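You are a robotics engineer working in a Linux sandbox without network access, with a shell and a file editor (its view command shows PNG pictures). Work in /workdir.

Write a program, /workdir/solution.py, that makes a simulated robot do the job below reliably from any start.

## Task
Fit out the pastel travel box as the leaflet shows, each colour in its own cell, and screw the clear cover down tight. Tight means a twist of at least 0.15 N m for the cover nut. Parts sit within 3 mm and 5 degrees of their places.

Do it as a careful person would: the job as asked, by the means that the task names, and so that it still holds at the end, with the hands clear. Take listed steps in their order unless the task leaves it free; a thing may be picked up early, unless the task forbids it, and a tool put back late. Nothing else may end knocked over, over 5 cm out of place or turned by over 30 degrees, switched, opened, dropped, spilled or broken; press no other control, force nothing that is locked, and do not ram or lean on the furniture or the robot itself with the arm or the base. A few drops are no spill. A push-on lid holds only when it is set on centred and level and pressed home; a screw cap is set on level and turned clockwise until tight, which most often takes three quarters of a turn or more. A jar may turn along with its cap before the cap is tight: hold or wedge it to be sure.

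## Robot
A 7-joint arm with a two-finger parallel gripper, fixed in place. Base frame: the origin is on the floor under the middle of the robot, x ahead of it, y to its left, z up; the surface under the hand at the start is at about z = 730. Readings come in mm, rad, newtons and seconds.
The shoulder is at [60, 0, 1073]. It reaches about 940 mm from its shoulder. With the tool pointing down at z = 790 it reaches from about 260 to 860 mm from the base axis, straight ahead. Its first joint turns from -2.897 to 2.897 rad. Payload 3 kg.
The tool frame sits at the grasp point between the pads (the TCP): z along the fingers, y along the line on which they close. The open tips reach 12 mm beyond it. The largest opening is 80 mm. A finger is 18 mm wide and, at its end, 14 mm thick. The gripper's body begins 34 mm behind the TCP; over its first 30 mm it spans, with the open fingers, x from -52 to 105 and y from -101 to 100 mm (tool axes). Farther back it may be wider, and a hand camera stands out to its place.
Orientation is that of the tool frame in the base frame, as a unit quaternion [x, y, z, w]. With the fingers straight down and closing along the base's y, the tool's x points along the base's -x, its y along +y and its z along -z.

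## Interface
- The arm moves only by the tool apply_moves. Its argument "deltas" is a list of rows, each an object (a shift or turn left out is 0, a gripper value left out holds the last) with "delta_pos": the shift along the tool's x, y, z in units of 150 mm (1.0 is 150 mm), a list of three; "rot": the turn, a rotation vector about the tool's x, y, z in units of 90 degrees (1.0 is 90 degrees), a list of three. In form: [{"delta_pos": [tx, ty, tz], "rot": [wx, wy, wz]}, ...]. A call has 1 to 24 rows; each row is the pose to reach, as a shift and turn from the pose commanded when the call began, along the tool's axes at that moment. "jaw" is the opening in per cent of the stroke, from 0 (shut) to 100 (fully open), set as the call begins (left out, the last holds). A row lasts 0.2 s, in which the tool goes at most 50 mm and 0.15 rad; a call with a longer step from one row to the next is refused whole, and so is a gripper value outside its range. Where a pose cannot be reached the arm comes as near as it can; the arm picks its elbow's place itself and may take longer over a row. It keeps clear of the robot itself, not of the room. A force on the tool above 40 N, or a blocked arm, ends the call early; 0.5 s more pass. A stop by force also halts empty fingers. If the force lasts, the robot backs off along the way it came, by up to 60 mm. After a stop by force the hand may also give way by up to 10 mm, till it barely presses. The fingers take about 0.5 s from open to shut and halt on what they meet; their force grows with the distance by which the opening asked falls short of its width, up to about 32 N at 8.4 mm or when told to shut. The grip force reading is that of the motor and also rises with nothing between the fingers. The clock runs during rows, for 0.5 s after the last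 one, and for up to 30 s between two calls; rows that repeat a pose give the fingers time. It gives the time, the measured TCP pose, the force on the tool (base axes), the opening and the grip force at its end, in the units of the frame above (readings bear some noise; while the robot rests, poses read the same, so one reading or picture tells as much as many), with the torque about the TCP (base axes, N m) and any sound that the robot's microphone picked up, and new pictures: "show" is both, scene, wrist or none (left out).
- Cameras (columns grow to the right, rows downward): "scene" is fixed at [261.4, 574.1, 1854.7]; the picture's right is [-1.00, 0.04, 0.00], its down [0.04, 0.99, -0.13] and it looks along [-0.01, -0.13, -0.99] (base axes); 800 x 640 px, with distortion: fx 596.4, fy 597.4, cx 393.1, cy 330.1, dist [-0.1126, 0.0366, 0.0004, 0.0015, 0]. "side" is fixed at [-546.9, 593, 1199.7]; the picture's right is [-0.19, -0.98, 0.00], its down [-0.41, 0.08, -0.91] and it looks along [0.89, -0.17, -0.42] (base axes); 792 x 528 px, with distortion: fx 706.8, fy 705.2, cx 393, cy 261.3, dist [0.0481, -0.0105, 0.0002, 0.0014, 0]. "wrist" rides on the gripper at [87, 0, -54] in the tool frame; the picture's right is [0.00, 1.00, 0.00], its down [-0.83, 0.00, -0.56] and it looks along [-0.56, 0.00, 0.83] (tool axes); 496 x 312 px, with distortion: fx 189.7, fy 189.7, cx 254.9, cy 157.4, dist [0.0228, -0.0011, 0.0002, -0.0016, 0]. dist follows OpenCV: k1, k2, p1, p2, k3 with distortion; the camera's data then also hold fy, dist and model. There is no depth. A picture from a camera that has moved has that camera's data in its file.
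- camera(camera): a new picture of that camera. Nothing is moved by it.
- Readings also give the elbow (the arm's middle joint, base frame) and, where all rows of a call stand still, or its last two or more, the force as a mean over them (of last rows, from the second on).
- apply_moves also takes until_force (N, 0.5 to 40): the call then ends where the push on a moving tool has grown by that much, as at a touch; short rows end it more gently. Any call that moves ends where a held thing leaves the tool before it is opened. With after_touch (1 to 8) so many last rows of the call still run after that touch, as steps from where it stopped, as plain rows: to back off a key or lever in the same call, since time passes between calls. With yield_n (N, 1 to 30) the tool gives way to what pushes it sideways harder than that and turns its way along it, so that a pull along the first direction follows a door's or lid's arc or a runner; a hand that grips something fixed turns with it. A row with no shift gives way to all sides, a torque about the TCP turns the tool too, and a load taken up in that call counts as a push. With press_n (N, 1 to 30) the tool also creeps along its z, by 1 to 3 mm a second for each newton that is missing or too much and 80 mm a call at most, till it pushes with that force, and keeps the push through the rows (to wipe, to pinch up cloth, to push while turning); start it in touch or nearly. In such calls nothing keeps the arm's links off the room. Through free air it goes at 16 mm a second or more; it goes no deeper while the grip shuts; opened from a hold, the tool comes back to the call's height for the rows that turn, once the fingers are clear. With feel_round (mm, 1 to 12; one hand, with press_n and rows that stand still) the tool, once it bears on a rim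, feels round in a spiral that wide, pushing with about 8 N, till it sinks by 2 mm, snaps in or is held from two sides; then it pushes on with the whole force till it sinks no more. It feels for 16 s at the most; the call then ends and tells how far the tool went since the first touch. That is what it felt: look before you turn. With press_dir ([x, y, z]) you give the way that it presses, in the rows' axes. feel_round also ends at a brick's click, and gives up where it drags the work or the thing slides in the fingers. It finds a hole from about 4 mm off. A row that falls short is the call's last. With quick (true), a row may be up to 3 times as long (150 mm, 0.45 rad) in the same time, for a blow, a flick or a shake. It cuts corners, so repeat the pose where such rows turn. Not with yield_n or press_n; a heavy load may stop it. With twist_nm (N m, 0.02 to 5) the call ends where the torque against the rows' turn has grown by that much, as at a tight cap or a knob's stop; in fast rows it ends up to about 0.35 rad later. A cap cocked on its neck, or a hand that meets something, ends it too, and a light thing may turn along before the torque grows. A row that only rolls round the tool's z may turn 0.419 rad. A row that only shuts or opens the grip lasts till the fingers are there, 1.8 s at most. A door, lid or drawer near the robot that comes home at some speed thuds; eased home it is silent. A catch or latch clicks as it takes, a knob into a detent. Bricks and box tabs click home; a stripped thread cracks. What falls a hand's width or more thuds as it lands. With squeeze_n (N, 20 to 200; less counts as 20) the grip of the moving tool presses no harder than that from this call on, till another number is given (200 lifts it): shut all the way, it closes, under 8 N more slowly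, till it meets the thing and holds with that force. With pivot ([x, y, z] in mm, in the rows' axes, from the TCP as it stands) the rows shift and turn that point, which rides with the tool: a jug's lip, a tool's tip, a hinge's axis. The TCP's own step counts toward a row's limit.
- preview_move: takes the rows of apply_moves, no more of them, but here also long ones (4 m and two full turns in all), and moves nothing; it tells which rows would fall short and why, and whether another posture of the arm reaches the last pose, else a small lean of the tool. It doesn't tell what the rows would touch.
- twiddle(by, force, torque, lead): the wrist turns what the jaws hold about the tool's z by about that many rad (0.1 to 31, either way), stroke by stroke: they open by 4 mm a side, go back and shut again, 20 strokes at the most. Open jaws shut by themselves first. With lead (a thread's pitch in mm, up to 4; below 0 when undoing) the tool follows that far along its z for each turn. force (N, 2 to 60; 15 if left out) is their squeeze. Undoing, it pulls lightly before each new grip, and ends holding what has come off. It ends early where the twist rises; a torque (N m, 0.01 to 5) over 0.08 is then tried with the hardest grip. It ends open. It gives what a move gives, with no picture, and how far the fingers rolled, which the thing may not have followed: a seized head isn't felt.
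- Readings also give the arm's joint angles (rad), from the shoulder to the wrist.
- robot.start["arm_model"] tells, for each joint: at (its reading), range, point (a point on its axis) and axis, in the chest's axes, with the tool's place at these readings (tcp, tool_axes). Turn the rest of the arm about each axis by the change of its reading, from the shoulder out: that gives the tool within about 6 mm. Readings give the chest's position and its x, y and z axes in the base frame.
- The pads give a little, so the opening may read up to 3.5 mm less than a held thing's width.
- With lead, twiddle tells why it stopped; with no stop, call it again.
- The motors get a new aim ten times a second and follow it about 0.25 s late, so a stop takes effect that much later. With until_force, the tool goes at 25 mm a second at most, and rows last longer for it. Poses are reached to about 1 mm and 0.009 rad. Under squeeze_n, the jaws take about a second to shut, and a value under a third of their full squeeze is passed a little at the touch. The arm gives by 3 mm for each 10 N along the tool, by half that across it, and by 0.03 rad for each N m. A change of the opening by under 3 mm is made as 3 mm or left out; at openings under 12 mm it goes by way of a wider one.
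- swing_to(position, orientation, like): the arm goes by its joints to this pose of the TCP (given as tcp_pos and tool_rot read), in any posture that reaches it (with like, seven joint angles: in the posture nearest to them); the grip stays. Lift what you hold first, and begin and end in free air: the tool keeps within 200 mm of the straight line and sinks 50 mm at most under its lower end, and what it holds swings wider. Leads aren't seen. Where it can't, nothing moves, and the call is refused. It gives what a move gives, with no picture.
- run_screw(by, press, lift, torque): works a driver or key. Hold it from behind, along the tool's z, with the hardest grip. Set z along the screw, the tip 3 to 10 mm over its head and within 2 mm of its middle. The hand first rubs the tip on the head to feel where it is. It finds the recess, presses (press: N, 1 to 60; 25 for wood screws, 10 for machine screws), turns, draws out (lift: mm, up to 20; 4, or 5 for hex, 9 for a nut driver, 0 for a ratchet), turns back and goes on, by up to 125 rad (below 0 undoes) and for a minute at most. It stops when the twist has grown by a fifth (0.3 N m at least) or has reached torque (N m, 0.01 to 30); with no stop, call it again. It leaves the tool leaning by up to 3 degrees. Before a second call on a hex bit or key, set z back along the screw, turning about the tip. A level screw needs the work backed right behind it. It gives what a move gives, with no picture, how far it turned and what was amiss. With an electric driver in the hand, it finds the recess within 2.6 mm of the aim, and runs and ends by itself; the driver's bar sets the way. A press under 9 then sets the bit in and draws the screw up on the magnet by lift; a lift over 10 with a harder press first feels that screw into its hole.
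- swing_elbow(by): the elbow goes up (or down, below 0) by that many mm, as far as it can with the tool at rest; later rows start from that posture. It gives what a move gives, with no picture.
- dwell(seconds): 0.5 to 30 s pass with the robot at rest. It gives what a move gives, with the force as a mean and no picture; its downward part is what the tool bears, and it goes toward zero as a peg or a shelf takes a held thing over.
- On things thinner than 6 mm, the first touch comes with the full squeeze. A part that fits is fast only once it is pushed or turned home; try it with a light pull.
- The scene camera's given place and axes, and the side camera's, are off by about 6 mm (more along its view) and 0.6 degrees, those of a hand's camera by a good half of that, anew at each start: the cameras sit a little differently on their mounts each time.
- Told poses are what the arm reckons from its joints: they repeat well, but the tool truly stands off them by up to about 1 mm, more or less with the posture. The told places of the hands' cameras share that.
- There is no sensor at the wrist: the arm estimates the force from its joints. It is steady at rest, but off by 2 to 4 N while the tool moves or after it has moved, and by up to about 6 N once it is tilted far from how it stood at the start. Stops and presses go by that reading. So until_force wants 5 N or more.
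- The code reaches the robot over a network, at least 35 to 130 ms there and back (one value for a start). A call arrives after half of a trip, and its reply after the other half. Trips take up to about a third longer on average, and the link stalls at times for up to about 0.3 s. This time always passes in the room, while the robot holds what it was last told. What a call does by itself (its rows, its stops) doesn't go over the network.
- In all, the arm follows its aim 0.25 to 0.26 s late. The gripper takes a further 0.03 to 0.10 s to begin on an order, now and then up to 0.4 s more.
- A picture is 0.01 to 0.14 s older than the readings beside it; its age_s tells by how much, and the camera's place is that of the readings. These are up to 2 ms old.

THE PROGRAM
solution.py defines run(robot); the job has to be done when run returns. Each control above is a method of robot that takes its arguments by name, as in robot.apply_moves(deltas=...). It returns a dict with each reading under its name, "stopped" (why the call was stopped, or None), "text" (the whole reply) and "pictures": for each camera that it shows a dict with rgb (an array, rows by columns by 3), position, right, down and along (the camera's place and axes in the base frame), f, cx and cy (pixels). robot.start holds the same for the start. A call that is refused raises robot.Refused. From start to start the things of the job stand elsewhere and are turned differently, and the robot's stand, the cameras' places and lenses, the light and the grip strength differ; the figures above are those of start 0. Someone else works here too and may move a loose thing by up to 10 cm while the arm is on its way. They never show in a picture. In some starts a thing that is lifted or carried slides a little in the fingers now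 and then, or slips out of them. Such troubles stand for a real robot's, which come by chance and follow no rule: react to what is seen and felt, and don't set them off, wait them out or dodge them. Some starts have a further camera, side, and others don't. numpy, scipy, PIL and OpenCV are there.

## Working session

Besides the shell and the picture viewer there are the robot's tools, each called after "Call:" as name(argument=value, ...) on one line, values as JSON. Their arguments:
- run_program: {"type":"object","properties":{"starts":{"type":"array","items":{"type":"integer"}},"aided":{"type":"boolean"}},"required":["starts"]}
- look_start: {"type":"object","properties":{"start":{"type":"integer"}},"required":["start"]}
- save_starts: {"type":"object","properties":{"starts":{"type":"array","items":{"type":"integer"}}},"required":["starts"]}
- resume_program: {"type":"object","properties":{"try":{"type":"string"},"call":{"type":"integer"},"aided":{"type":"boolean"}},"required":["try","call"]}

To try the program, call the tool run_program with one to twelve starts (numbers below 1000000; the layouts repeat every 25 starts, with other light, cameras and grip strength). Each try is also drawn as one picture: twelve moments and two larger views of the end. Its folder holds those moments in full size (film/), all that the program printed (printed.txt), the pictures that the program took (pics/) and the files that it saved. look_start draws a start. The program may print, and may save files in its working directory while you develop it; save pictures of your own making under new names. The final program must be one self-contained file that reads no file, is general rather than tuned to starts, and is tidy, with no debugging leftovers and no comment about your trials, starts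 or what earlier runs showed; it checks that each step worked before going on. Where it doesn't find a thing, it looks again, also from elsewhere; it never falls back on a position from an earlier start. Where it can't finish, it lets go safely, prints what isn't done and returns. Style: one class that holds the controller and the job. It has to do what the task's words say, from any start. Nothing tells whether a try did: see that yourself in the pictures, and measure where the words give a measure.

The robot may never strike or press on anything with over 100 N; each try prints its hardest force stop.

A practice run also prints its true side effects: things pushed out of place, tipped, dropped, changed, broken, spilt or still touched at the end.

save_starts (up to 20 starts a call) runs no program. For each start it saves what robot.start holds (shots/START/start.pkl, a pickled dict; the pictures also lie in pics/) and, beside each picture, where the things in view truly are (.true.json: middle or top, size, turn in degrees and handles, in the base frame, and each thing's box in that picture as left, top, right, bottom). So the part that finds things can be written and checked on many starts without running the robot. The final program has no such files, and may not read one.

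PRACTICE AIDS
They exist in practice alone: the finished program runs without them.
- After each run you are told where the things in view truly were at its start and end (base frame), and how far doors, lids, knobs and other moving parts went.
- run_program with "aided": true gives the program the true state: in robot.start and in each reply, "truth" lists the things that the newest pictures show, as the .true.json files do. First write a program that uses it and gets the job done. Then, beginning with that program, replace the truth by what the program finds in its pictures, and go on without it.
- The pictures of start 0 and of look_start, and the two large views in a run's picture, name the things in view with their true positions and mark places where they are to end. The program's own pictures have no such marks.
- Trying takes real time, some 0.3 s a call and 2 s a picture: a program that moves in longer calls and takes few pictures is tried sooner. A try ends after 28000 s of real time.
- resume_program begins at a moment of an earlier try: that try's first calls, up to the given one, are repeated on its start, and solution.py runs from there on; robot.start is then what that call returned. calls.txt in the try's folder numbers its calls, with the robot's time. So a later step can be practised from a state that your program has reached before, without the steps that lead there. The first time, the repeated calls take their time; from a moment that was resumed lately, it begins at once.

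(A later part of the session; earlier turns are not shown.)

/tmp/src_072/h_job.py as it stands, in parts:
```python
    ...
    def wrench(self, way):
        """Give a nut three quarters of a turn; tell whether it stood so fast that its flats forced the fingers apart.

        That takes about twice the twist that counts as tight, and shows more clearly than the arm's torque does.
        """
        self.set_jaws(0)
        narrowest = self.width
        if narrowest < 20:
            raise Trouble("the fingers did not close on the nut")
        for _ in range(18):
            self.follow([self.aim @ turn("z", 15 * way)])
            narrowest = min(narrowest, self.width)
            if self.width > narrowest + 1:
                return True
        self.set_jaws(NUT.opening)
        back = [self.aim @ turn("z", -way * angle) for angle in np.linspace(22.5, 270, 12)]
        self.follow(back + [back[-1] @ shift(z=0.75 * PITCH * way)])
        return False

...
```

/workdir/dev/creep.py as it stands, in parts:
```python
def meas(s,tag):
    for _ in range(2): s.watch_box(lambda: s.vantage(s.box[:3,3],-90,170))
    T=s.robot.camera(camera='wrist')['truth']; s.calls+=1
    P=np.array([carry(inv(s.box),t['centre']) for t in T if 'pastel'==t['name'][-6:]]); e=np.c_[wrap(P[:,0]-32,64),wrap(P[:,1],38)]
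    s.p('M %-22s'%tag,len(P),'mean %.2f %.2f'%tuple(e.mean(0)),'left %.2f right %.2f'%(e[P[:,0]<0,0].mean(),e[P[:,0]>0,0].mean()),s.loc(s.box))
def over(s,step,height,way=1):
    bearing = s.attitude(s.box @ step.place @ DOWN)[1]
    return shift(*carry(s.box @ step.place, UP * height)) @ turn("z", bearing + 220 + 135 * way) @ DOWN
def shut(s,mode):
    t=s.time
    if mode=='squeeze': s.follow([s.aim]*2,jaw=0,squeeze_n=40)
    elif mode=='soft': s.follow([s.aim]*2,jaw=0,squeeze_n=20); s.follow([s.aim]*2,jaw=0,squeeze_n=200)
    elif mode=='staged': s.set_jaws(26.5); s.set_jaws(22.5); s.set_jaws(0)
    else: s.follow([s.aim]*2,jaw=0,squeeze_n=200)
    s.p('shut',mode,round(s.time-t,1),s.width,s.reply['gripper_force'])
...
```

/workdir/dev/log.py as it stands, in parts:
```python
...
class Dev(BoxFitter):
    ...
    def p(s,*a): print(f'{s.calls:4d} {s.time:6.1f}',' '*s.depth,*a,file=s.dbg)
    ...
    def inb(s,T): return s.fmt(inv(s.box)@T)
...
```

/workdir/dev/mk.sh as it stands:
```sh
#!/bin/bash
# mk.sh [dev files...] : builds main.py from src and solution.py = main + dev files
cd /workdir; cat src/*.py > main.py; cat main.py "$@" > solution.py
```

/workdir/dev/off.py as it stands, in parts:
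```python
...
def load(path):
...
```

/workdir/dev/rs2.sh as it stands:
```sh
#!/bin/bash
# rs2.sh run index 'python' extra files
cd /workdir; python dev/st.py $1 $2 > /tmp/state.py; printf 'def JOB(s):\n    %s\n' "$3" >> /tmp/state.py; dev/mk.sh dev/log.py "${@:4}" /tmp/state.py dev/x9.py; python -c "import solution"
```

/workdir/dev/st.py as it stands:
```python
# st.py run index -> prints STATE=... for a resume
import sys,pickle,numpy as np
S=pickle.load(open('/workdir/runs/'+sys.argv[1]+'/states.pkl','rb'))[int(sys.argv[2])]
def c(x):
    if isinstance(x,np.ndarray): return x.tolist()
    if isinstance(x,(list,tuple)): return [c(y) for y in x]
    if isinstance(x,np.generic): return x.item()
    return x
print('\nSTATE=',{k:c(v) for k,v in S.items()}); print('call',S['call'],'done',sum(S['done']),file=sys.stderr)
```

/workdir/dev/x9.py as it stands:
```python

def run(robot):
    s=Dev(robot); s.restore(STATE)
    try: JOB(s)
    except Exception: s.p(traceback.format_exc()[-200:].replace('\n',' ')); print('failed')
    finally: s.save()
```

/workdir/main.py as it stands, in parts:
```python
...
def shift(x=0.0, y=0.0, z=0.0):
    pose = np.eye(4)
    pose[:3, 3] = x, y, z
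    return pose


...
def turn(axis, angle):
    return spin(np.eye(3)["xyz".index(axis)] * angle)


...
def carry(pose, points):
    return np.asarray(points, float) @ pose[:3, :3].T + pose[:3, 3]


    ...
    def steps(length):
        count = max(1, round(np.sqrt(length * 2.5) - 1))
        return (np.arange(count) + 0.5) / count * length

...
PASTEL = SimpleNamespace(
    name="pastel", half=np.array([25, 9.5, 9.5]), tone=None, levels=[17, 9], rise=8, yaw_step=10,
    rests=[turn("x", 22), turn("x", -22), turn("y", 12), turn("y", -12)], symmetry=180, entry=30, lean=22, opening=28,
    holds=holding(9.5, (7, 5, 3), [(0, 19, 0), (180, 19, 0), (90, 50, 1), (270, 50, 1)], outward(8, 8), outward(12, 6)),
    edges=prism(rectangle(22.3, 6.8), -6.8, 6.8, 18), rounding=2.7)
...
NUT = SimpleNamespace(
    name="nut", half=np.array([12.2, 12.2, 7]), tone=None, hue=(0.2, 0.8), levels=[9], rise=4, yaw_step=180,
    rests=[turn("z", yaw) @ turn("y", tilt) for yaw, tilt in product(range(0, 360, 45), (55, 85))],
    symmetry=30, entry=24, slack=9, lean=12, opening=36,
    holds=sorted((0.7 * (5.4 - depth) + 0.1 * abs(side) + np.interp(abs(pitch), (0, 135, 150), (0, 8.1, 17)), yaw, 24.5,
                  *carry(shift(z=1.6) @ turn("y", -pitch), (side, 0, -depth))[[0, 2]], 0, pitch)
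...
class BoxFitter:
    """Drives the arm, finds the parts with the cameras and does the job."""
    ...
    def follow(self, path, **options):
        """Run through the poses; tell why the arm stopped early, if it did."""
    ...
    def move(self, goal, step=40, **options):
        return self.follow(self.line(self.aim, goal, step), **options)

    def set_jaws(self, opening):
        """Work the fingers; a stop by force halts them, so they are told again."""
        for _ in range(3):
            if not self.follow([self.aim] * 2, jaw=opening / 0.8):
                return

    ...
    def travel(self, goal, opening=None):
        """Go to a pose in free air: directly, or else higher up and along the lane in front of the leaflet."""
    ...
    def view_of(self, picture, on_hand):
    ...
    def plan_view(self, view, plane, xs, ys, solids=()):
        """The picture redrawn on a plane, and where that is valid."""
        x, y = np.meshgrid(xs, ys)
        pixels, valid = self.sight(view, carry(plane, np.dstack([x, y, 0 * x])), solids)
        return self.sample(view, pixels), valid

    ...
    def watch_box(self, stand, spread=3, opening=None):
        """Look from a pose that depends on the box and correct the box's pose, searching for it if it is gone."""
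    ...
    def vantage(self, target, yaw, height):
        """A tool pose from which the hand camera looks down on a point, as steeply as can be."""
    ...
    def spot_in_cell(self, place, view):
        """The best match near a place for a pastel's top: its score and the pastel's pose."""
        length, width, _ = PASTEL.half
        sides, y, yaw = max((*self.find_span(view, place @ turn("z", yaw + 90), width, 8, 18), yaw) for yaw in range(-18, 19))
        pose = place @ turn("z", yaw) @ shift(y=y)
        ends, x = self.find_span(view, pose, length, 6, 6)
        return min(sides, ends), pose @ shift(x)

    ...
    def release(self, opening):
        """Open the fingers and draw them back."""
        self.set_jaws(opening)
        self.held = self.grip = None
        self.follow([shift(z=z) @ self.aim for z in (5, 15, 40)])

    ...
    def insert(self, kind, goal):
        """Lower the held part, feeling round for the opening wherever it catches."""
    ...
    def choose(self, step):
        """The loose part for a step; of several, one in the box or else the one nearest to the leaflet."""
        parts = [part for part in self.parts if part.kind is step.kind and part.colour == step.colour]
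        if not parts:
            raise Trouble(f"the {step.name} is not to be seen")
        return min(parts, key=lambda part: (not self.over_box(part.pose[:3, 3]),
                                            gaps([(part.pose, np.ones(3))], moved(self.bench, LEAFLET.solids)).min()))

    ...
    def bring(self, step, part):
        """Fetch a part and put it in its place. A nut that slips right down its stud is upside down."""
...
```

```bash
cd /workdir && grep "M " runs/077*/dbg.txt | cut -c1-150; grep " at " runs/077*/dbg.txt | sed -n 19,54p; cat > dev/reg.py <<'EOF'
import sys,pickle,numpy as np,cv2
sys.path.insert(0,'.')
from main import *
L=pickle.load(open(sys.argv[1]+'/log.pkl','rb'))
class R: pass
s=BoxFitter.__new__(BoxFitter); s.lens=L['lens']
def plan(e,box,z,xs,ys):
    s.tool=e['tool']; s.width=e['width']; v=s.view_of(e,True)
    return s.plan_view(v,box@shift(z=z),xs,ys)[0]
def reg(a,b):
    a,b=(cv2.GaussianBlur(np.log(i+15),(0,0),2) for i in (a,b))
    g=np.gradient((a+b)/2,axis=1)*4; h=np.gradient((a+b)/2,axis=0)*4; d=a-b; d-=np.median(d,(0,1))
    return np.linalg.lstsq(np.c_[g.ravel(),h.ravel()],d.ravel(),rcond=None)[0]
E=[e for e in L['log'] if e['tag'][:1] in 'AB' and e['tag']]
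for i,(a,b) in enumerate(zip(E,E[1:])):
    if a['tag']=='A end': continue
    box=a['box']; o=[]
    for x,y in ((32,38),(96,38),(32,0)):
        pp=reg(*(plan(e,box,27,np.arange(x-27,x+27,.25)if 0 else np.arange(x-27.5,x-15,.25),np.arange(y-11,y+11,.25)) for e in (a,b)))
        o.append(pp)
    bx=reg(*(plan(e,box,25,np.arange(60,68,.25),np.arange(10,60,.25)) for e in (a,b)))
    print('%-16s->%-16s'%(a['tag'],b['tag']),'box',bx.round(2),'pastels-box',*[(p-bx).round(2) for p in o])
im=[plan(e,E[0]['box'],27,np.arange(-10,170,.25),np.arange(70,-70,-.25)) for e in E[:2]]
cv2.imwrite('/tmp/r.png',np.vstack(im)[...,::-1])
EOF
python dev/reg.py runs/077_start218
```

```text
   5  657.7  M start                  10 mean -1.62 -0.57 left -1.86 right -1.27 [-0.2 -0.3 0.0 | -0.1 p0.0 r0.0]
  27  680.5  M nut on                 10 mean -1.72 -0.50 left -1.75 right -1.67 [0.1 -0.4 0.0 | -0.1 p0.0 r0.0]
 154  798.5  M normal 0 1.8           10 mean -1.66 -0.73 left -2.35 right -0.62 [1.6 -0.3 0.0 | -0.2 p0.0 r0.0]
 196  882.5  M undone                 10 mean -1.75 -0.86 left -2.12 right -1.20 [2.2 0.1 0.0 | -0.1 p0.0 r0.0]
 333 1014.6  M staged 0 1.8           10 mean -2.17 -0.70 left -2.73 right -1.32 [3.8 -0.1 0.0 | -0.1 p0.0 r0.0]
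 376 1098.0  M undone                 10 mean -2.21 -0.81 left -2.72 right -1.44 [4.5 0.1 0.0 | -0.0 p0.0 r0.0]
 418 1163.9  M normal 1 1.8           10 mean -1.92 -0.66 left -2.57 right -0.95 [6.1 -0.4 0.0 | -0.2 p0.0 r0.0]
  58  710.7     at [144.6 -0.1 54.3 | 45.7 p-0.0 r0.3 v] 23.2 [-0.2 -2.   1.2]
  59  711.5     at [144.6 -0.1 54.3 | 30.9 p0.0 r0.3 v] 23.2 [-1.1 -2.1  2.4]
  60  712.3     at [144.5 -0.1 54.3 | 15.9 p-0.0 r0.3 v] 23.2 [-0.1 -2.7  0.2]
  61  713.0     at [144.5 -0.1 54.3 | 0.9 p-0.0 r0.2 v] 23.2 [-0.9 -0.7  1.9]
  62  713.8     at [144.5 -0.1 54.3 | -13.9 p0.0 r0.2 v] 23.2 [-1.3 -0.6  1.6]
  63  714.6     at [144.4 -0.1 54.3 | -29.1 p0.0 r0.2 v] 23.2 [-0.1 -0.1  0.4]
  64  715.4     at [144.4 -0.1 54.2 | -44.1 p0.0 r0.3 v] 23.2 [-0.6  1.2  0.2]
  65  716.2     at [144.3 -0.1 54.2 | -58.9 p-0.1 r0.2 v] 23.2 [0.7 1.3 1.4]
  66  717.0     at [144.2 -0.1 54.2 | -74.1 p-0.0 r0.2 v] 23.2 [-0.2 -0.7  0.7]
  67  717.9     at [144.2 -0.1 54.2 | -89.1 p-0.0 r0.2 v] 23.2 [ 0.  -0.2  1.1]
  68  718.7     at [144.1 -0.1 54.1 | -104.1 p0.0 r0.2 v] 23.2 [0.6 1.8 0.2]
  69  719.5     at [144.0 -0.1 54.1 | -118.9 p0.1 r0.2 v] 23.2 [1.2 1.1 1.6]
  70  720.2     at [143.9 0.0 54.1 | -134.0 p-0.0 r0.3 v] 23.2 [0.6 0.2 1.8]
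  71  721.0     at [143.7 0.0 54.1 | -148.9 p-0.0 r0.2 v] 23.2 [-0.3  2.4  2.2]
  72  721.8     at [143.7 0.1 54.0 | -164.1 p-0.0 r0.2 v] 23.2 [-0.1 -0.5  1.5]
  73  722.6     at [143.6 0.2 54.0 | -179.3 p0.1 r0.2 v] 23.2 [2.1 0.7 1.3]
  74  723.4     at [143.5 0.2 54.0 | 166.0 p0.1 r0.2 v] 23.2 [ 0.8  0.7 -0.8]
  75  724.1     at [143.5 0.3 54.0 | 150.9 p0.1 r0.2 v] 23.2 [0.3 0.6 0.9]
  81  730.6     at [144.3 0.0 53.4 | 45.6 p-0.2 r-0.2 v] 23.2 [0.4 0.7 0.7]
  82  731.4     at [144.2 0.0 53.4 | 30.8 p-0.1 r-0.2 v] 23.2 [0.2 1.8 0.5]
  83  732.1     at [144.2 0.0 53.4 | 15.9 p-0.1 r-0.2 v] 23.2 [-0.9 -0.4 -0.4]
  84  732.9     at [144.2 -0.1 53.4 | 0.9 p-0.2 r-0.2 v] 23.2 [0.  0.3 0.5]
  85  733.7     at [144.1 -0.1 53.4 | -14.0 p-0.1 r-0.2 v] 23.2 [0.7 2.4 0.1]
  86  734.5     at [144.1 -0.1 53.4 | -29.3 p-0.1 r-0.2 v] 23.2 [-0.5  0.8  0. ]
  87  735.2     at [144.0 -0.1 53.3 | -44.2 p-0.2 r-0.2 v] 23.2 [0.1 0.6 0.3]
  88  736.0     at [143.9 -0.1 53.3 | -59.0 p-0.1 r-0.1 v] 23.2 [-1.3  0.1  0. ]
  89  736.8     at [143.8 0.0 53.3 | -74.2 p-0.1 r-0.1 v] 23.2 [0.8 2.3 0.2]
  90  737.6     at [143.7 0.0 53.3 | -89.2 p-0.1 r-0.2 v] 23.2 [0.9 1.  1.2]
  91  738.4     at [143.4 0.0 53.1 | -104.1 p-0.1 r-0.2 v] 23.2 [0.6 1.5 1.1]
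  92  739.1     at [143.3 0.1 53.1 | -119.3 p-0.1 r-0.2 v] 23.2 [0.7 0.8 0.8]
  93  739.9     at [143.3 0.2 53.1 | -134.1 p-0.0 r-0.1 v] 23.2 [-0.3  1.3  1.2]
  94  740.7     at [143.2 0.2 53.1 | -149.1 p-0.1 r-0.1 v] 23.2 [2.  1.5 0.9]
  95  741.5     at [143.3 0.2 53.0 | -164.1 p0.0 r-0.2 v] 23.2 [-0.4  3.5  1.2]
  96  742.4     at [143.3 0.2 53.0 | -179.0 p0.0 r-0.2 v] 23.2 [0.8 2.3 1.9]
  97  743.1     at [143.4 0.1 53.0 | 165.8 p-0.0 r-0.2 v] 23.2 [-0.2  2.1  0.8]
  98  744.7     at [143.4 0.1 53.0 | 150.9 p-0.0 r-0.2 v] 23.2 [-0.6  0.8  1.3]
A normal 1 0    ->B                box [ 0.34 -0.65] pastels-box [0.1  0.18] [ 0.11 -0.24] [-0.01 -0.15]
B               ->A normal 1 0     box [1.81 0.15] pastels-box [0.02 0.13] [ 0.06 -0.04] [-0.56  0.15]
A normal 1 0    ->B                box [-0.65  0.42] pastels-box [-0.36 -0.34] [ 0.03 -0.13] [ 0.06 -0.16]
B               ->A normal 1 0     box [-0.18  0.01] pastels-box [-0.    0.06] [0.01 0.11] [-0.06 -0.08]
A normal 1 0    ->B                box [-0.17  0.09] pastels-box [ 0.02 -0.03] [ 0.06 -0.08] [ 0.1  -0.07]
B               ->A normal 1 0     box [ 0.69 -0.32] pastels-box [0.09 0.06] [ 0.01 -0.04] [-0.09  0.37]
A normal 1 0    ->B                box [-0.24  0.24] pastels-box [-0.06 -0.07] [-0.01 -0.15] [-0.03 -0.27]
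B               ->A normal 1 0     box [ 0.39 -0.01] pastels-box [0.08 0.2 ] [0.06 0.11] [-0.03  0.06]
A normal 1 0    ->B                box [-0.66  0.23] pastels-box [0.21 0.07] [ 0.12 -0.14] [ 0.27 -0.07]
B               ->A end            box [ 0.34 -0.07] pastels-box [0.01 0.09] [0.   0.07] [-0.11  0.18]
A staged 1 0    ->B                box [ 0.29 -0.15] pastels-box [0.01 0.07] [ 0.01 -0.04] [-0.02 -0.02]
B               ->A staged 1 0     box [ 1.42 -0.46] pastels-box [-0.    0.12] [0.01 0.05] [-0.51  0.25]
A staged 1 0    ->B                box [-0.8   0.49] pastels-box [ 0.02 -0.07] [-0.05 -0.02] [ 0.35 -0.13]
B               ->A staged 1 0     box [0.53 0.11] pastels-box [-0.06  0.05] [-0.    0.04] [-0.23  0.24]
A staged 1 0    ->B                box [-0.26  0.01] pastels-box [-0.   -0.12] [0.   0.03] [ 0.12 -0.18]
B               ->A staged 1 0     box [ 1.13 -0.27] pastels-box [0.36 0.1 ] [-0.  -0.1] [-0.17  0.21]
A staged 1 0    ->B                box [-1.14  0.5 ] pastels-box [-0.42 -0.13] [-0.11  0.06] [ 0.11 -0.09]
B               ->A staged 1 0     box [ 0.31 -0.14] pastels-box [0.34 0.22] [0.07 0.09] [0.15 0.13]
A staged 1 0    ->B                box [-0.55  0.17] pastels-box [-0.    0.08] [ 0.06 -0.04] [ 0.1  -0.04]
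B               ->A end            box [ 1.   -0.28] pastels-box [ 0.03 -0.04] [-0.02  0.02] [-0.33 -0.  ]
A normal 1 1    ->B                box [ 1.04 -0.52] pastels-box [-0.29  0.08] [-0.09 -0.18] [-0.47  0.12]
B               ->A normal 1 1     box [ 0.75 -0.26] pastels-box [-0.17  0.09] [ 0.08 -0.01] [-0.52 -0.01]
A normal 1 1    ->B                box [-0.79  0.34] pastels-box [-0.35 -0.31] [-0.03 -0.07] [ 0.17 -0.29]
B               ->A normal 1 1     box [0.18 0.24] pastels-box [0.12 0.04] [-0.01  0.14] [0.25 0.13]
A normal 1 1    ->B                box [-0.75  0.08] pastels-box [0.5  0.01] [ 0.21 -0.26] [ 0.34 -0.06]
B               ->A normal 1 1     box [ 0.31 -0.46] pastels-box [-0.05  0.15] [-0.01  0.05] [-0.22  0.08]
A normal 1 1    ->B                box [-0.33  0.06] pastels-box [-0.   -0.06] [ 0.08 -0.06] [ 0.21 -0.04]
B               ->A normal 1 1     box [ 0.87 -0.16] pastels-box [0.1  0.18] [-0.02  0.07] [-0.42  0.24]
A normal 1 1    ->B                box [-0.28  0.23] pastels-box [-0.27  0.12] [-0.06  0.09] [-0.    0.13]
B               ->A end            box [ 0.57 -0.69] pastels-box [-0.08  0.13] [ 0.01 -0.11] [-0.33  0.21][ WARN:0@4.117] global loadsave.cpp:1063 imwrite_ Unsupported depth image for selected encoder is fallbacked to CV_8U.
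```

View /tmp/r.png

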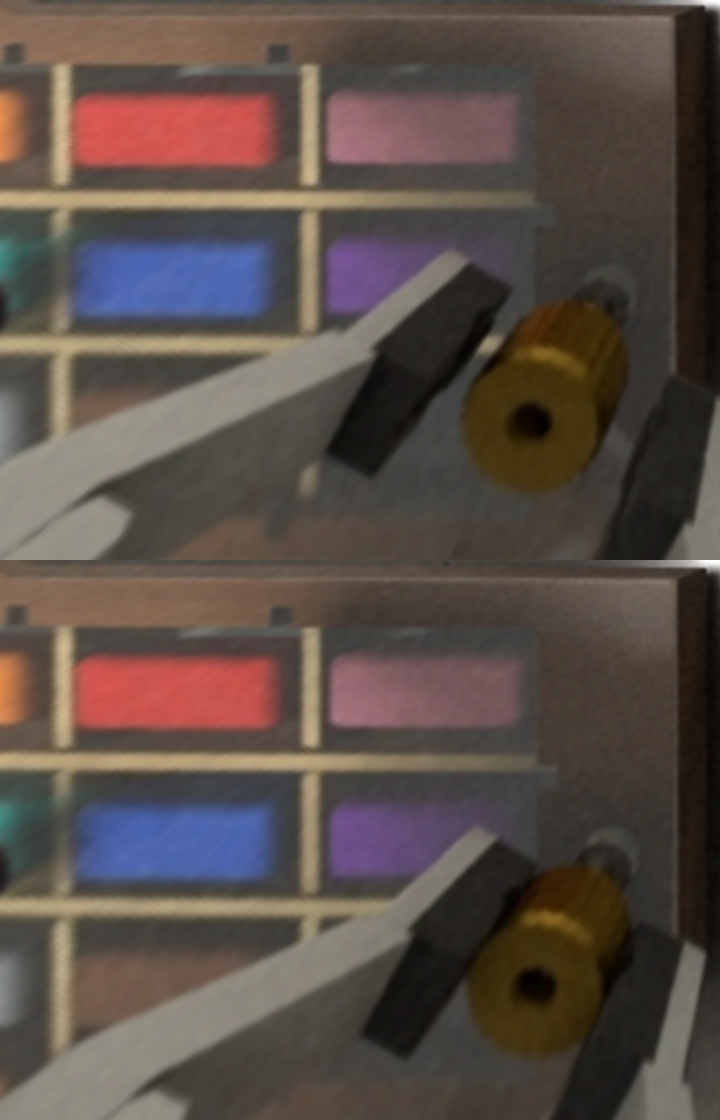

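```bash
cd /workdir && cat >> dev/creep.py <<'EOF'
def meas3(s,tag):
    o=[]
    for x in (-64,64):
        for _ in range(2): v=s.watch_box(lambda: s.vantage(carry(s.box,(x,0,18)),-90,150))
        for st in s.steps:
            if st.kind is PASTEL and st.place[0,3]*x>0:
                o.append((inv(s.box@st.place)@s.spot_in_cell(s.box@st.place,v)[1])[:2,3])
    o=np.array(o); s.p('V %-22s'%tag,'left %.2f %.2f right %.2f %.2f'%(*o[:6].mean(0),*o[6:].mean(0)),o[:,0])
    meas(s,tag)
def strokes3(s,step,n,way,proud,press,lead):
    s.watch_box(lambda: over(s,step,50), 4, NUT.opening)
    s.travel(over(s,step,30,way)); s.move(over(s,step,proud+8.5,way),5,until_force=8)
    for _ in range(n):
        a=s.aim; shut(s,'normal'); f=s.force
        s.follow([a @ shift(z=press)]*(press>0)+[a @ turn("z", 15 * way*k) @ shift(z=press+lead*way*k/24) for k in range(1,19)])
        s.p('   end',s.inb(s.tool),s.width,f,s.force)
        s.follow([s.aim]*2,jaw=45)
        s.follow([a @ turn("z", way * angle) @ shift(z=0.75 * way) for angle in np.linspace(247.5, 0, 12)]+[a @ shift(z=0.75 * way)])
    proud=(s.aim - s.box @ step.place)[2, 3] - 8.5; s.release(NUT.opening); return proud
def creep3(s,modes):
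    s.aim=s.tool.copy(); st=s.steps[18]
    s.bring(st,s.choose(st)); p=strokes3(s,st,1,1,5.5,0,1); meas3(s,'first')
    for press,lead in modes:
        for _ in range(3):
            for way in (1,-1): p=strokes3(s,st,5,way,p,press,lead)
        meas3(s,'%s %s'%(press,lead))
EOF
dev/rs2.sh 072_start218 18 'creep3(s,[(0.5,1),(2.5,1),(0,0)])' dev/creep.py
```

```text
call 479 done 18
```

Call:
resume_program(try="072_start218", call=479, aided=true)

```text
start 218: the program ran to its end; ended at 1128 s after 222 calls; force stops 0; side effects: none; picture: runs/078_start218/film.png
truly, at the start (base frame, mm): pastel travel box middle [543.0, -72.0, 764.0], turned -90.0 degrees; short divider middle [642.0, 208.0, 747.0], turned 0.0 degrees; short divider middle [671.0, -23.0, 747.0], turned -90.0 degrees; short divider middle [672.0, -175.0, 747.0], turned -90.0 degrees; long divider middle [398.0, -73.0, 747.0], turned -90.0 degrees; long divider middle [434.0, -73.0, 747.0], turned -90.0 degrees; jumbo pastel middle [531.0, 221.0, 748.0], turned -90.0 degrees; jumbo pastel middle [505.0, 300.0, 748.0], turned 37.0 degrees; jumbo pastel middle [367.0, 147.0, 748.0], turned -90.0 degrees; jumbo pastel middle [399.0, 287.0, 748.0], turned 147.0 degrees; jumbo pastel middle [575.0, 297.0, 748.0], turned 101.0 degrees; jumbo pastel middle [653.0, 371.0, 739.0], turned -172.0 degrees; jumbo pastel middle [389.0, 465.0, 739.0], turned -91.0 degrees; jumbo pastel middle [591.0, 139.0, 748.0], turned -94.0 degrees; jumbo pastel middle [565.0, 422.0, 739.0], turned 87.0 degrees; jumbo pastel middle [653.0, 279.0, 748.0], turned -159.0 degrees
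truly, at the end (base frame, mm): pastel travel box middle [542.0, -77.0, 764.0], turned -90.0 degrees; short divider middle [552.0, -141.0, 755.0], turned 0.0 degrees; short divider middle [552.0, -13.0, 755.0], turned 0.0 degrees; short divider middle [552.0, -77.0, 755.0], turned 0.0 degrees; long divider middle [533.0, -77.0, 755.0], turned -90.0 degrees; long divider middle [571.0, -77.0, 755.0], turned -90.0 degrees; jumbo pastel middle [590.0, 19.0, 756.0], turned -90.0 degrees; jumbo pastel middle [591.0, -44.0, 756.0], turned -89.0 degrees; jumbo pastel middle [591.0, -109.0, 756.0], turned -90.0 degrees; jumbo pastel middle [591.0, -173.0, 756.0], turned 90.0 degrees; jumbo pastel middle [552.0, 20.0, 756.0], turned 90.0 degrees; jumbo pastel middle [553.0, -44.0, 756.0], turned 90.0 degrees; jumbo pastel middle [552.0, -109.0, 756.0], turned -90.0 degrees; jumbo pastel middle [553.0, -174.0, 756.0], turned -90.0 degrees; jumbo pastel middle [514.0, 21.0, 756.0], turned 90.0 degrees; jumbo pastel middle [514.0, -44.0, 756.0], turned 90.0 degrees
failed
```

```bash
cd /workdir; grep " [MV] " runs/078*/dbg.txt | cut -c1-190; grep " end " runs/078*/dbg.txt | awk 'NR%5==3' | cut -c1-140
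```

```text
  35  705.6  V first                  left -0.38 0.25 right 0.67 0.19 [ 0.5 -0.5  0.  -1.  -1.  -0.3  0.2 -0.5 -1.8 -0.5  0.5  6. ]
  40  710.5  M first                  10 mean -1.93 -0.62 left -2.06 right -1.73 [1.1 -1.1 0.0 | -0.4 p0.0 r0.0]
 209 1106.2  V 0.5 1                  left -1.08 0.12 right 0.88 0.69 [-0.2 -1.  -0.5 -1.7 -2.2 -0.7 -0.   0.2 -2.   0.5  0.5  6. ]
 214 1112.6  M 0.5 1                  10 mean -2.17 -0.17 left -2.84 right -1.18 [4.7 -1.6 0.0 | -0.6 p0.0 r0.0]
  50  734.1     end [142.8 0.2 53.2 | 150.9 p0.2 r0.1 v] 23.2 [0.6 1.9 0.9] [-0.9  3.9  4.1]
  77  799.0     end [143.2 -1.1 52.0 | 61.4 p0.0 r0.1 v] 23.2 [0.5 0.3 1.2] [-2.4 -0.2  1.7]
 104  862.9     end [143.0 0.2 53.2 | 150.7 p0.0 r0.0 v] 23.2 [0.6 0.7 0.6] [0.6 3.2 3.2]
 131  928.6     end [143.3 -1.0 51.8 | 61.2 p-0.2 r0.2 v] 23.2 [ 0.1 -0.3 -0.2] [-2.7  1.   2.3]
 158  992.1     end [143.3 0.1 52.9 | 150.7 p0.1 r0.1 v] 23.2 [-0.9  1.5  1.1] [-0.3  3.   3.3]
 185 1057.5     end [143.1 -1.1 51.1 | 61.3 p-0.2 r0.1 v] 23.2 [1.  0.  0.9] [-2.3  0.4 -1.1]
```

```bash
cd /workdir && tail -8 runs/078*/dbg.txt | cut -c1-260;  grep " end " runs/078*/dbg.txt | cut -c1-140 | head -12; tail -5 runs/078*/calls.txt | cut -c1-300
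```

```text
 209 1106.2  V 0.5 1                  left -1.08 0.12 right 0.88 0.69 [-0.2 -1.  -0.5 -1.7 -2.2 -0.7 -0.   0.2 -2.   0.5  0.5  6. ]
 211 1111.5  box [21] [-0.2 -0.2 0.0 | 0.0 p0.0 r0.0] 0.64 0.65 
 213 1112.6  box [22] [-0.0 -0.0 0.0 | -0.0 p0.0 r0.0] 0.64 0.66 
 214 1112.6  M 0.5 1                  10 mean -2.17 -0.17 left -2.84 right -1.18 [4.7 -1.6 0.0 | -0.6 p0.0 r0.0]
 216 1118.1  box [23] [0.8 0.2 0.0 | -0.0 p0.0 r0.0] 0.6 0.6 
 219 1121.8  shut normal 1.1 23.2 36.6
 220 1126.2     end [142.3 0.6 53.4 | 151.0 p0.2 r0.1 v] 23.2 [-0.4  1.7  1.8] [-0.1  5.1  8.3]
  23  687.6     end [143.3 -0.5 54.6 | 150.8 p0.1 r0.1 v] 23.2 [1.2 2.  0.6] [-0.1  3.9  1.7]
  46  724.2     end [142.6 0.4 53.9 | 150.7 p0.1 r0.1 v] 23.2 [0.5 0.5 0.9] [0.  2.6 3.4]
  50  734.1     end [142.8 0.2 53.2 | 150.9 p0.2 r0.1 v] 23.2 [0.6 1.9 0.9] [-0.9  3.9  4.1]
  54  744.5     end [143.3 0.0 52.6 | 151.0 p0.3 r0.0 v] 23.2 [1.3 0.3 0.8] [0.2 3.9 2.2]
  58  754.8     end [143.1 0.2 51.1 | 150.6 p0.1 r0.1 v] 23.2 [ 0.2 -1.1  0.4] [1.2 2.9 2.1]
  62  764.7     end [143.2 0.1 50.9 | 150.7 p-0.1 r-0.1 v] 23.2 [0.2 0.4 0.8] [-0.1  2.9  4.9]
  73  789.0     end [143.2 -1.2 51.4 | 61.3 p-0.2 r0.1 v] 23.2 [-0.8 -0.2  1.3] [-3.7  3.   2.1]
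  77  799.0     end [143.2 -1.1 52.0 | 61.4 p0.0 r0.1 v] 23.2 [0.5 0.3 1.2] [-2.4 -0.2  1.7]
  81  808.9     end [143.4 -1.0 52.6 | 61.4 p-0.1 r0.0 v] 23.2 [1.  0.  0.3] [-2.6  1.9  2. ]
  85  818.8     end [143.2 -1.2 52.9 | 61.7 p-0.2 r0.1 v] 23.2 [-0.1  0.8  1.1] [-3.8  0.5 -0.4]
  89  828.8     end [143.5 -0.9 53.7 | 61.4 p-0.1 r0.3 v] 23.2 [0.1 0.5 0.8] [-4.2  1.6  1.8]
 100  852.6     end [142.8 0.3 53.7 | 150.6 p0.2 r-0.0 v] 23.2 [-0.6  1.5  1.4] [0.4 4.6 6. ]
696 1119.2 s apply_moves
697 1120.7 s apply_moves
698 1121.8 s apply_moves
699 1126.2 s apply_moves
700 1127.8 s apply_moves
```

```bash
cd /workdir && cat >> dev/creep.py <<'EOF'
def trial(s,step,mode,proud):
    s.watch_box(lambda: over(s,step,50), 4, NUT.opening)
    s.travel(over(s,step,30,1)); s.move(over(s,step,proud+8.5,1),5,until_force=8); a=s.aim
    if mode in ('snap','staged'):
        for i in range(24):
            s.follow([a@shift(y=1.2*(-1)**i)]*2,jaw=45); shut(s,mode)
    if mode=='turn':
        shut(s,'staged')
        for i in range(12):
            s.follow([a @ turn("z", 15*k) for k in range(1,19)]); s.follow([a @ turn("z", 15*k) for k in range(17,-1,-1)])
    if mode=='step':
        shut(s,'staged')
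        for i in range(5):
            for k in list(range(1,19))+list(range(17,-1,-1)): s.follow([a @ turn("z", 15*k)])
    s.release(NUT.opening)
def creep4(s,modes):
    s.aim=s.tool.copy(); st=s.steps[18]
    s.bring(st,s.choose(st)); p=strokes3(s,st,2,1,5.5,0,1); meas3(s,'first')
    for mode in modes:
        trial(s,st,mode,p); meas3(s,mode)
EOF
dev/rs2.sh 072_start218 18 'creep4(s,["turn","step","staged","snap"])' dev/creep.py
```

```text
call 479 done 18
```

Call:
resume_program(try="072_start218", call=479, aided=true)

```text
start 218: the program ran to its end; ended at 1247 s after 476 calls; force stops 0; side effects: none; picture: runs/079_start218/film.png
truly, at the start (base frame, mm): pastel travel box middle [543.0, -72.0, 764.0], turned -90.0 degrees; short divider middle [642.0, 208.0, 747.0], turned 0.0 degrees; short divider middle [671.0, -23.0, 747.0], turned -90.0 degrees; short divider middle [672.0, -175.0, 747.0], turned -90.0 degrees; long divider middle [398.0, -73.0, 747.0], turned -90.0 degrees; long divider middle [434.0, -73.0, 747.0], turned -90.0 degrees; jumbo pastel middle [531.0, 221.0, 748.0], turned -90.0 degrees; jumbo pastel middle [505.0, 300.0, 748.0], turned 37.0 degrees; jumbo pastel middle [367.0, 147.0, 748.0], turned -90.0 degrees; jumbo pastel middle [399.0, 287.0, 748.0], turned 147.0 degrees; jumbo pastel middle [575.0, 297.0, 748.0], turned 101.0 degrees; jumbo pastel middle [653.0, 371.0, 739.0], turned -172.0 degrees; jumbo pastel middle [389.0, 465.0, 739.0], turned -91.0 degrees; jumbo pastel middle [591.0, 139.0, 748.0], turned -94.0 degrees; jumbo pastel middle [565.0, 422.0, 739.0], turned 87.0 degrees; jumbo pastel middle [653.0, 279.0, 748.0], turned -159.0 degrees
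truly, at the end (base frame, mm): pastel travel box middle [545.0, -75.0, 764.0], turned -90.0 degrees; short divider middle [555.0, -139.0, 755.0], turned 0.0 degrees; short divider middle [555.0, -11.0, 755.0], turned 0.0 degrees; short divider middle [555.0, -75.0, 755.0], turned 0.0 degrees; long divider middle [536.0, -75.0, 755.0], turned -90.0 degrees; long divider middle [574.0, -75.0, 755.0], turned -90.0 degrees; jumbo pastel middle [593.0, 25.0, 756.0], turned -90.0 degrees; jumbo pastel middle [594.0, -38.0, 756.0], turned -89.0 degrees; jumbo pastel middle [593.0, -108.0, 756.0], turned -89.0 degrees; jumbo pastel middle [593.0, -173.0, 756.0], turned 91.0 degrees; jumbo pastel middle [555.0, 17.0, 756.0], turned 90.0 degrees; jumbo pastel middle [554.0, -48.0, 756.0], turned 90.0 degrees; jumbo pastel middle [554.0, -109.0, 756.0], turned -89.0 degrees; jumbo pastel middle [555.0, -174.0, 756.0], turned -88.0 degrees; jumbo pastel middle [516.0, 18.0, 756.0], turned 90.0 degrees; jumbo pastel middle [517.0, -42.0, 756.0], turned 91.0 degrees
```

```bash
cd /workdir; grep " [MV] " runs/079*/dbg.txt | cut -c1-190; tail -2 runs/079*/dbg.txt
```

```text
  39  717.0  V first                  left -0.21 0.21 right 0.83 0.13 [ 0.3 -0.5  0.5 -1.  -0.5 -0.   0.2 -0.2 -1.5 -0.3  0.7  6. ]
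  44  722.0  M first                  10 mean -1.80 -0.14 left -1.86 right -1.71 [0.9 -0.8 0.0 | -0.2 p0.0 r0.0]
  85  848.8  V turn                   left -0.05 0.13 right 0.63 0.16 [ 0.5 -0.2  0.7 -1.  -0.2  0.   0.  -0.5 -1.7 -0.5  0.5  6. ]
  90  855.3  M turn                   10 mean -1.72 -0.69 left -1.88 right -1.47 [1.9 -0.2 0.0 | -0.1 p0.0 r0.0]
 287 1023.9  V step                   left 0.03 0.21 right 0.83 0.08 [ 0.5 -0.2  0.7 -0.7 -0.2  0.3  0.7 -0.3 -1.5 -0.3  0.3  6. ]
 292 1029.9  M step                   10 mean -1.47 -0.60 left -1.35 right -1.64 [3.1 -0.4 0.0 | -0.2 p0.0 r0.0]
 402 1155.7  V staged                 left 0.16 -0.03 right 0.84 0.18 [ 0.5  0.   1.  -0.7  0.   0.3  1.2 -0.2 -1.5 -1.   0.5  6. ]
 408 1162.4  M staged                 10 mean -1.29 -0.70 left -1.28 right -1.32 [3.0 0.9 0.0 | -0.2 p0.0 r0.0]
 471 1240.9  V snap                   left 1.12 0.36 right 1.75 0.09 [-3.7 -5.   4.   4.   3.   4.5  1.2  1.5 -2.5  2.3  2.   5.9]
 476 1247.0  M snap                   10 mean -0.68 -0.47 left -1.35 right 0.31 [3.1 1.1 0.0 | -0.4 p0.0 r0.0]
 475 1247.0  box [38] [-0.0 -0.1 0.0 | 0.0 p0.0 r0.0] 0.62 0.62 
 476 1247.0  M snap                   10 mean -0.68 -0.47 left -1.35 right 0.31 [3.1 1.1 0.0 | -0.4 p0.0 r0.0]
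```

```bash
cd /workdir && python - <<'EOF'
import sys; sys.path.insert(0,'dev'); from ed import *
p='src/h_job.py'; t=open(p).read()
a='''        That takes about twice the twist that counts as tight, and shows more clearly than the arm's torque does.
        """
        self.set_jaws(0)
'''
b='''        That takes about twice the twist that counts as tight, and shows more clearly than the arm's torque does.
        The fingers close by stages, so that they do not jolt the box and shake the pastels.
        """
        for opening in (30.5, 26.5, 22.5, 0):
            self.set_jaws(opening)
'''
assert a in t; open(p,'w').write(t.replace(a,b))
EOF
dev/mk.sh dev/log.py; python -c "import solution"; cat dev/tr.sh dev/sm.py
```

```text
#!/bin/bash
# tr.sh prefix : troubles per run
for d in /workdir/runs/$1_*; do echo "# $(basename $d)"; awk '/== [0-9]/{s=$4" "$5} /TROUBLE|sound|Error|left the/{sub(/ +TROUBLE/,""); print "  ["s"]",substr($0,1,150)}' $d/dbg.txt; done
import sys,re,glob
for p in sorted(glob.glob('/workdir/runs/'+sys.argv[1]+'_*'),key=lambda p:int(p.split('start')[1])):
    out=[];cur=None;pres=False
    for l in open(p+'/dbg.txt'):
        w=l.split()
        if len(w)>3 and w[2]=='==' and w[3]!='recover': cur=[w[3],0,'']; out.append(cur); pres=False
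        elif cur and len(w)>3:
            if w[2]=='goal': pres=True
            elif w[2]=='STOP' and pres and 'twist' not in l: cur[1]+=1
            elif w[2] in('proud','box'): pres=False; cur[1]-=(w[2]=='proud' and not cur[2]); cur[2]=cur[2] or (' ' if w[2]=='proud' else '')
            elif w[2]=='inspect':
                m=re.search(r'\[(\S+) (\S+) (\S+) \| (\S+)',l); e=[float(x) for x in m.groups()]
                if (e[0]**2+e[1]**2)**.5>float(sys.argv[2]) or abs(e[3])>2 or (q:=float(l.split("] ")[1].split()[0]))<.4: cur[2]=f"({e[0]},{e[1]},{e[3]}° q{q})"
            elif w[2]=='TROUBLE': cur[2]+='!'
            elif w[2] in('set','shove'): cur[2]+=w[2][:2]
    print(p.split('start')[1],' '.join(f"{n}{'w'*max(0,k-1)}{e.strip()}" for n,k,e in out if k>1 or e.strip()))
```

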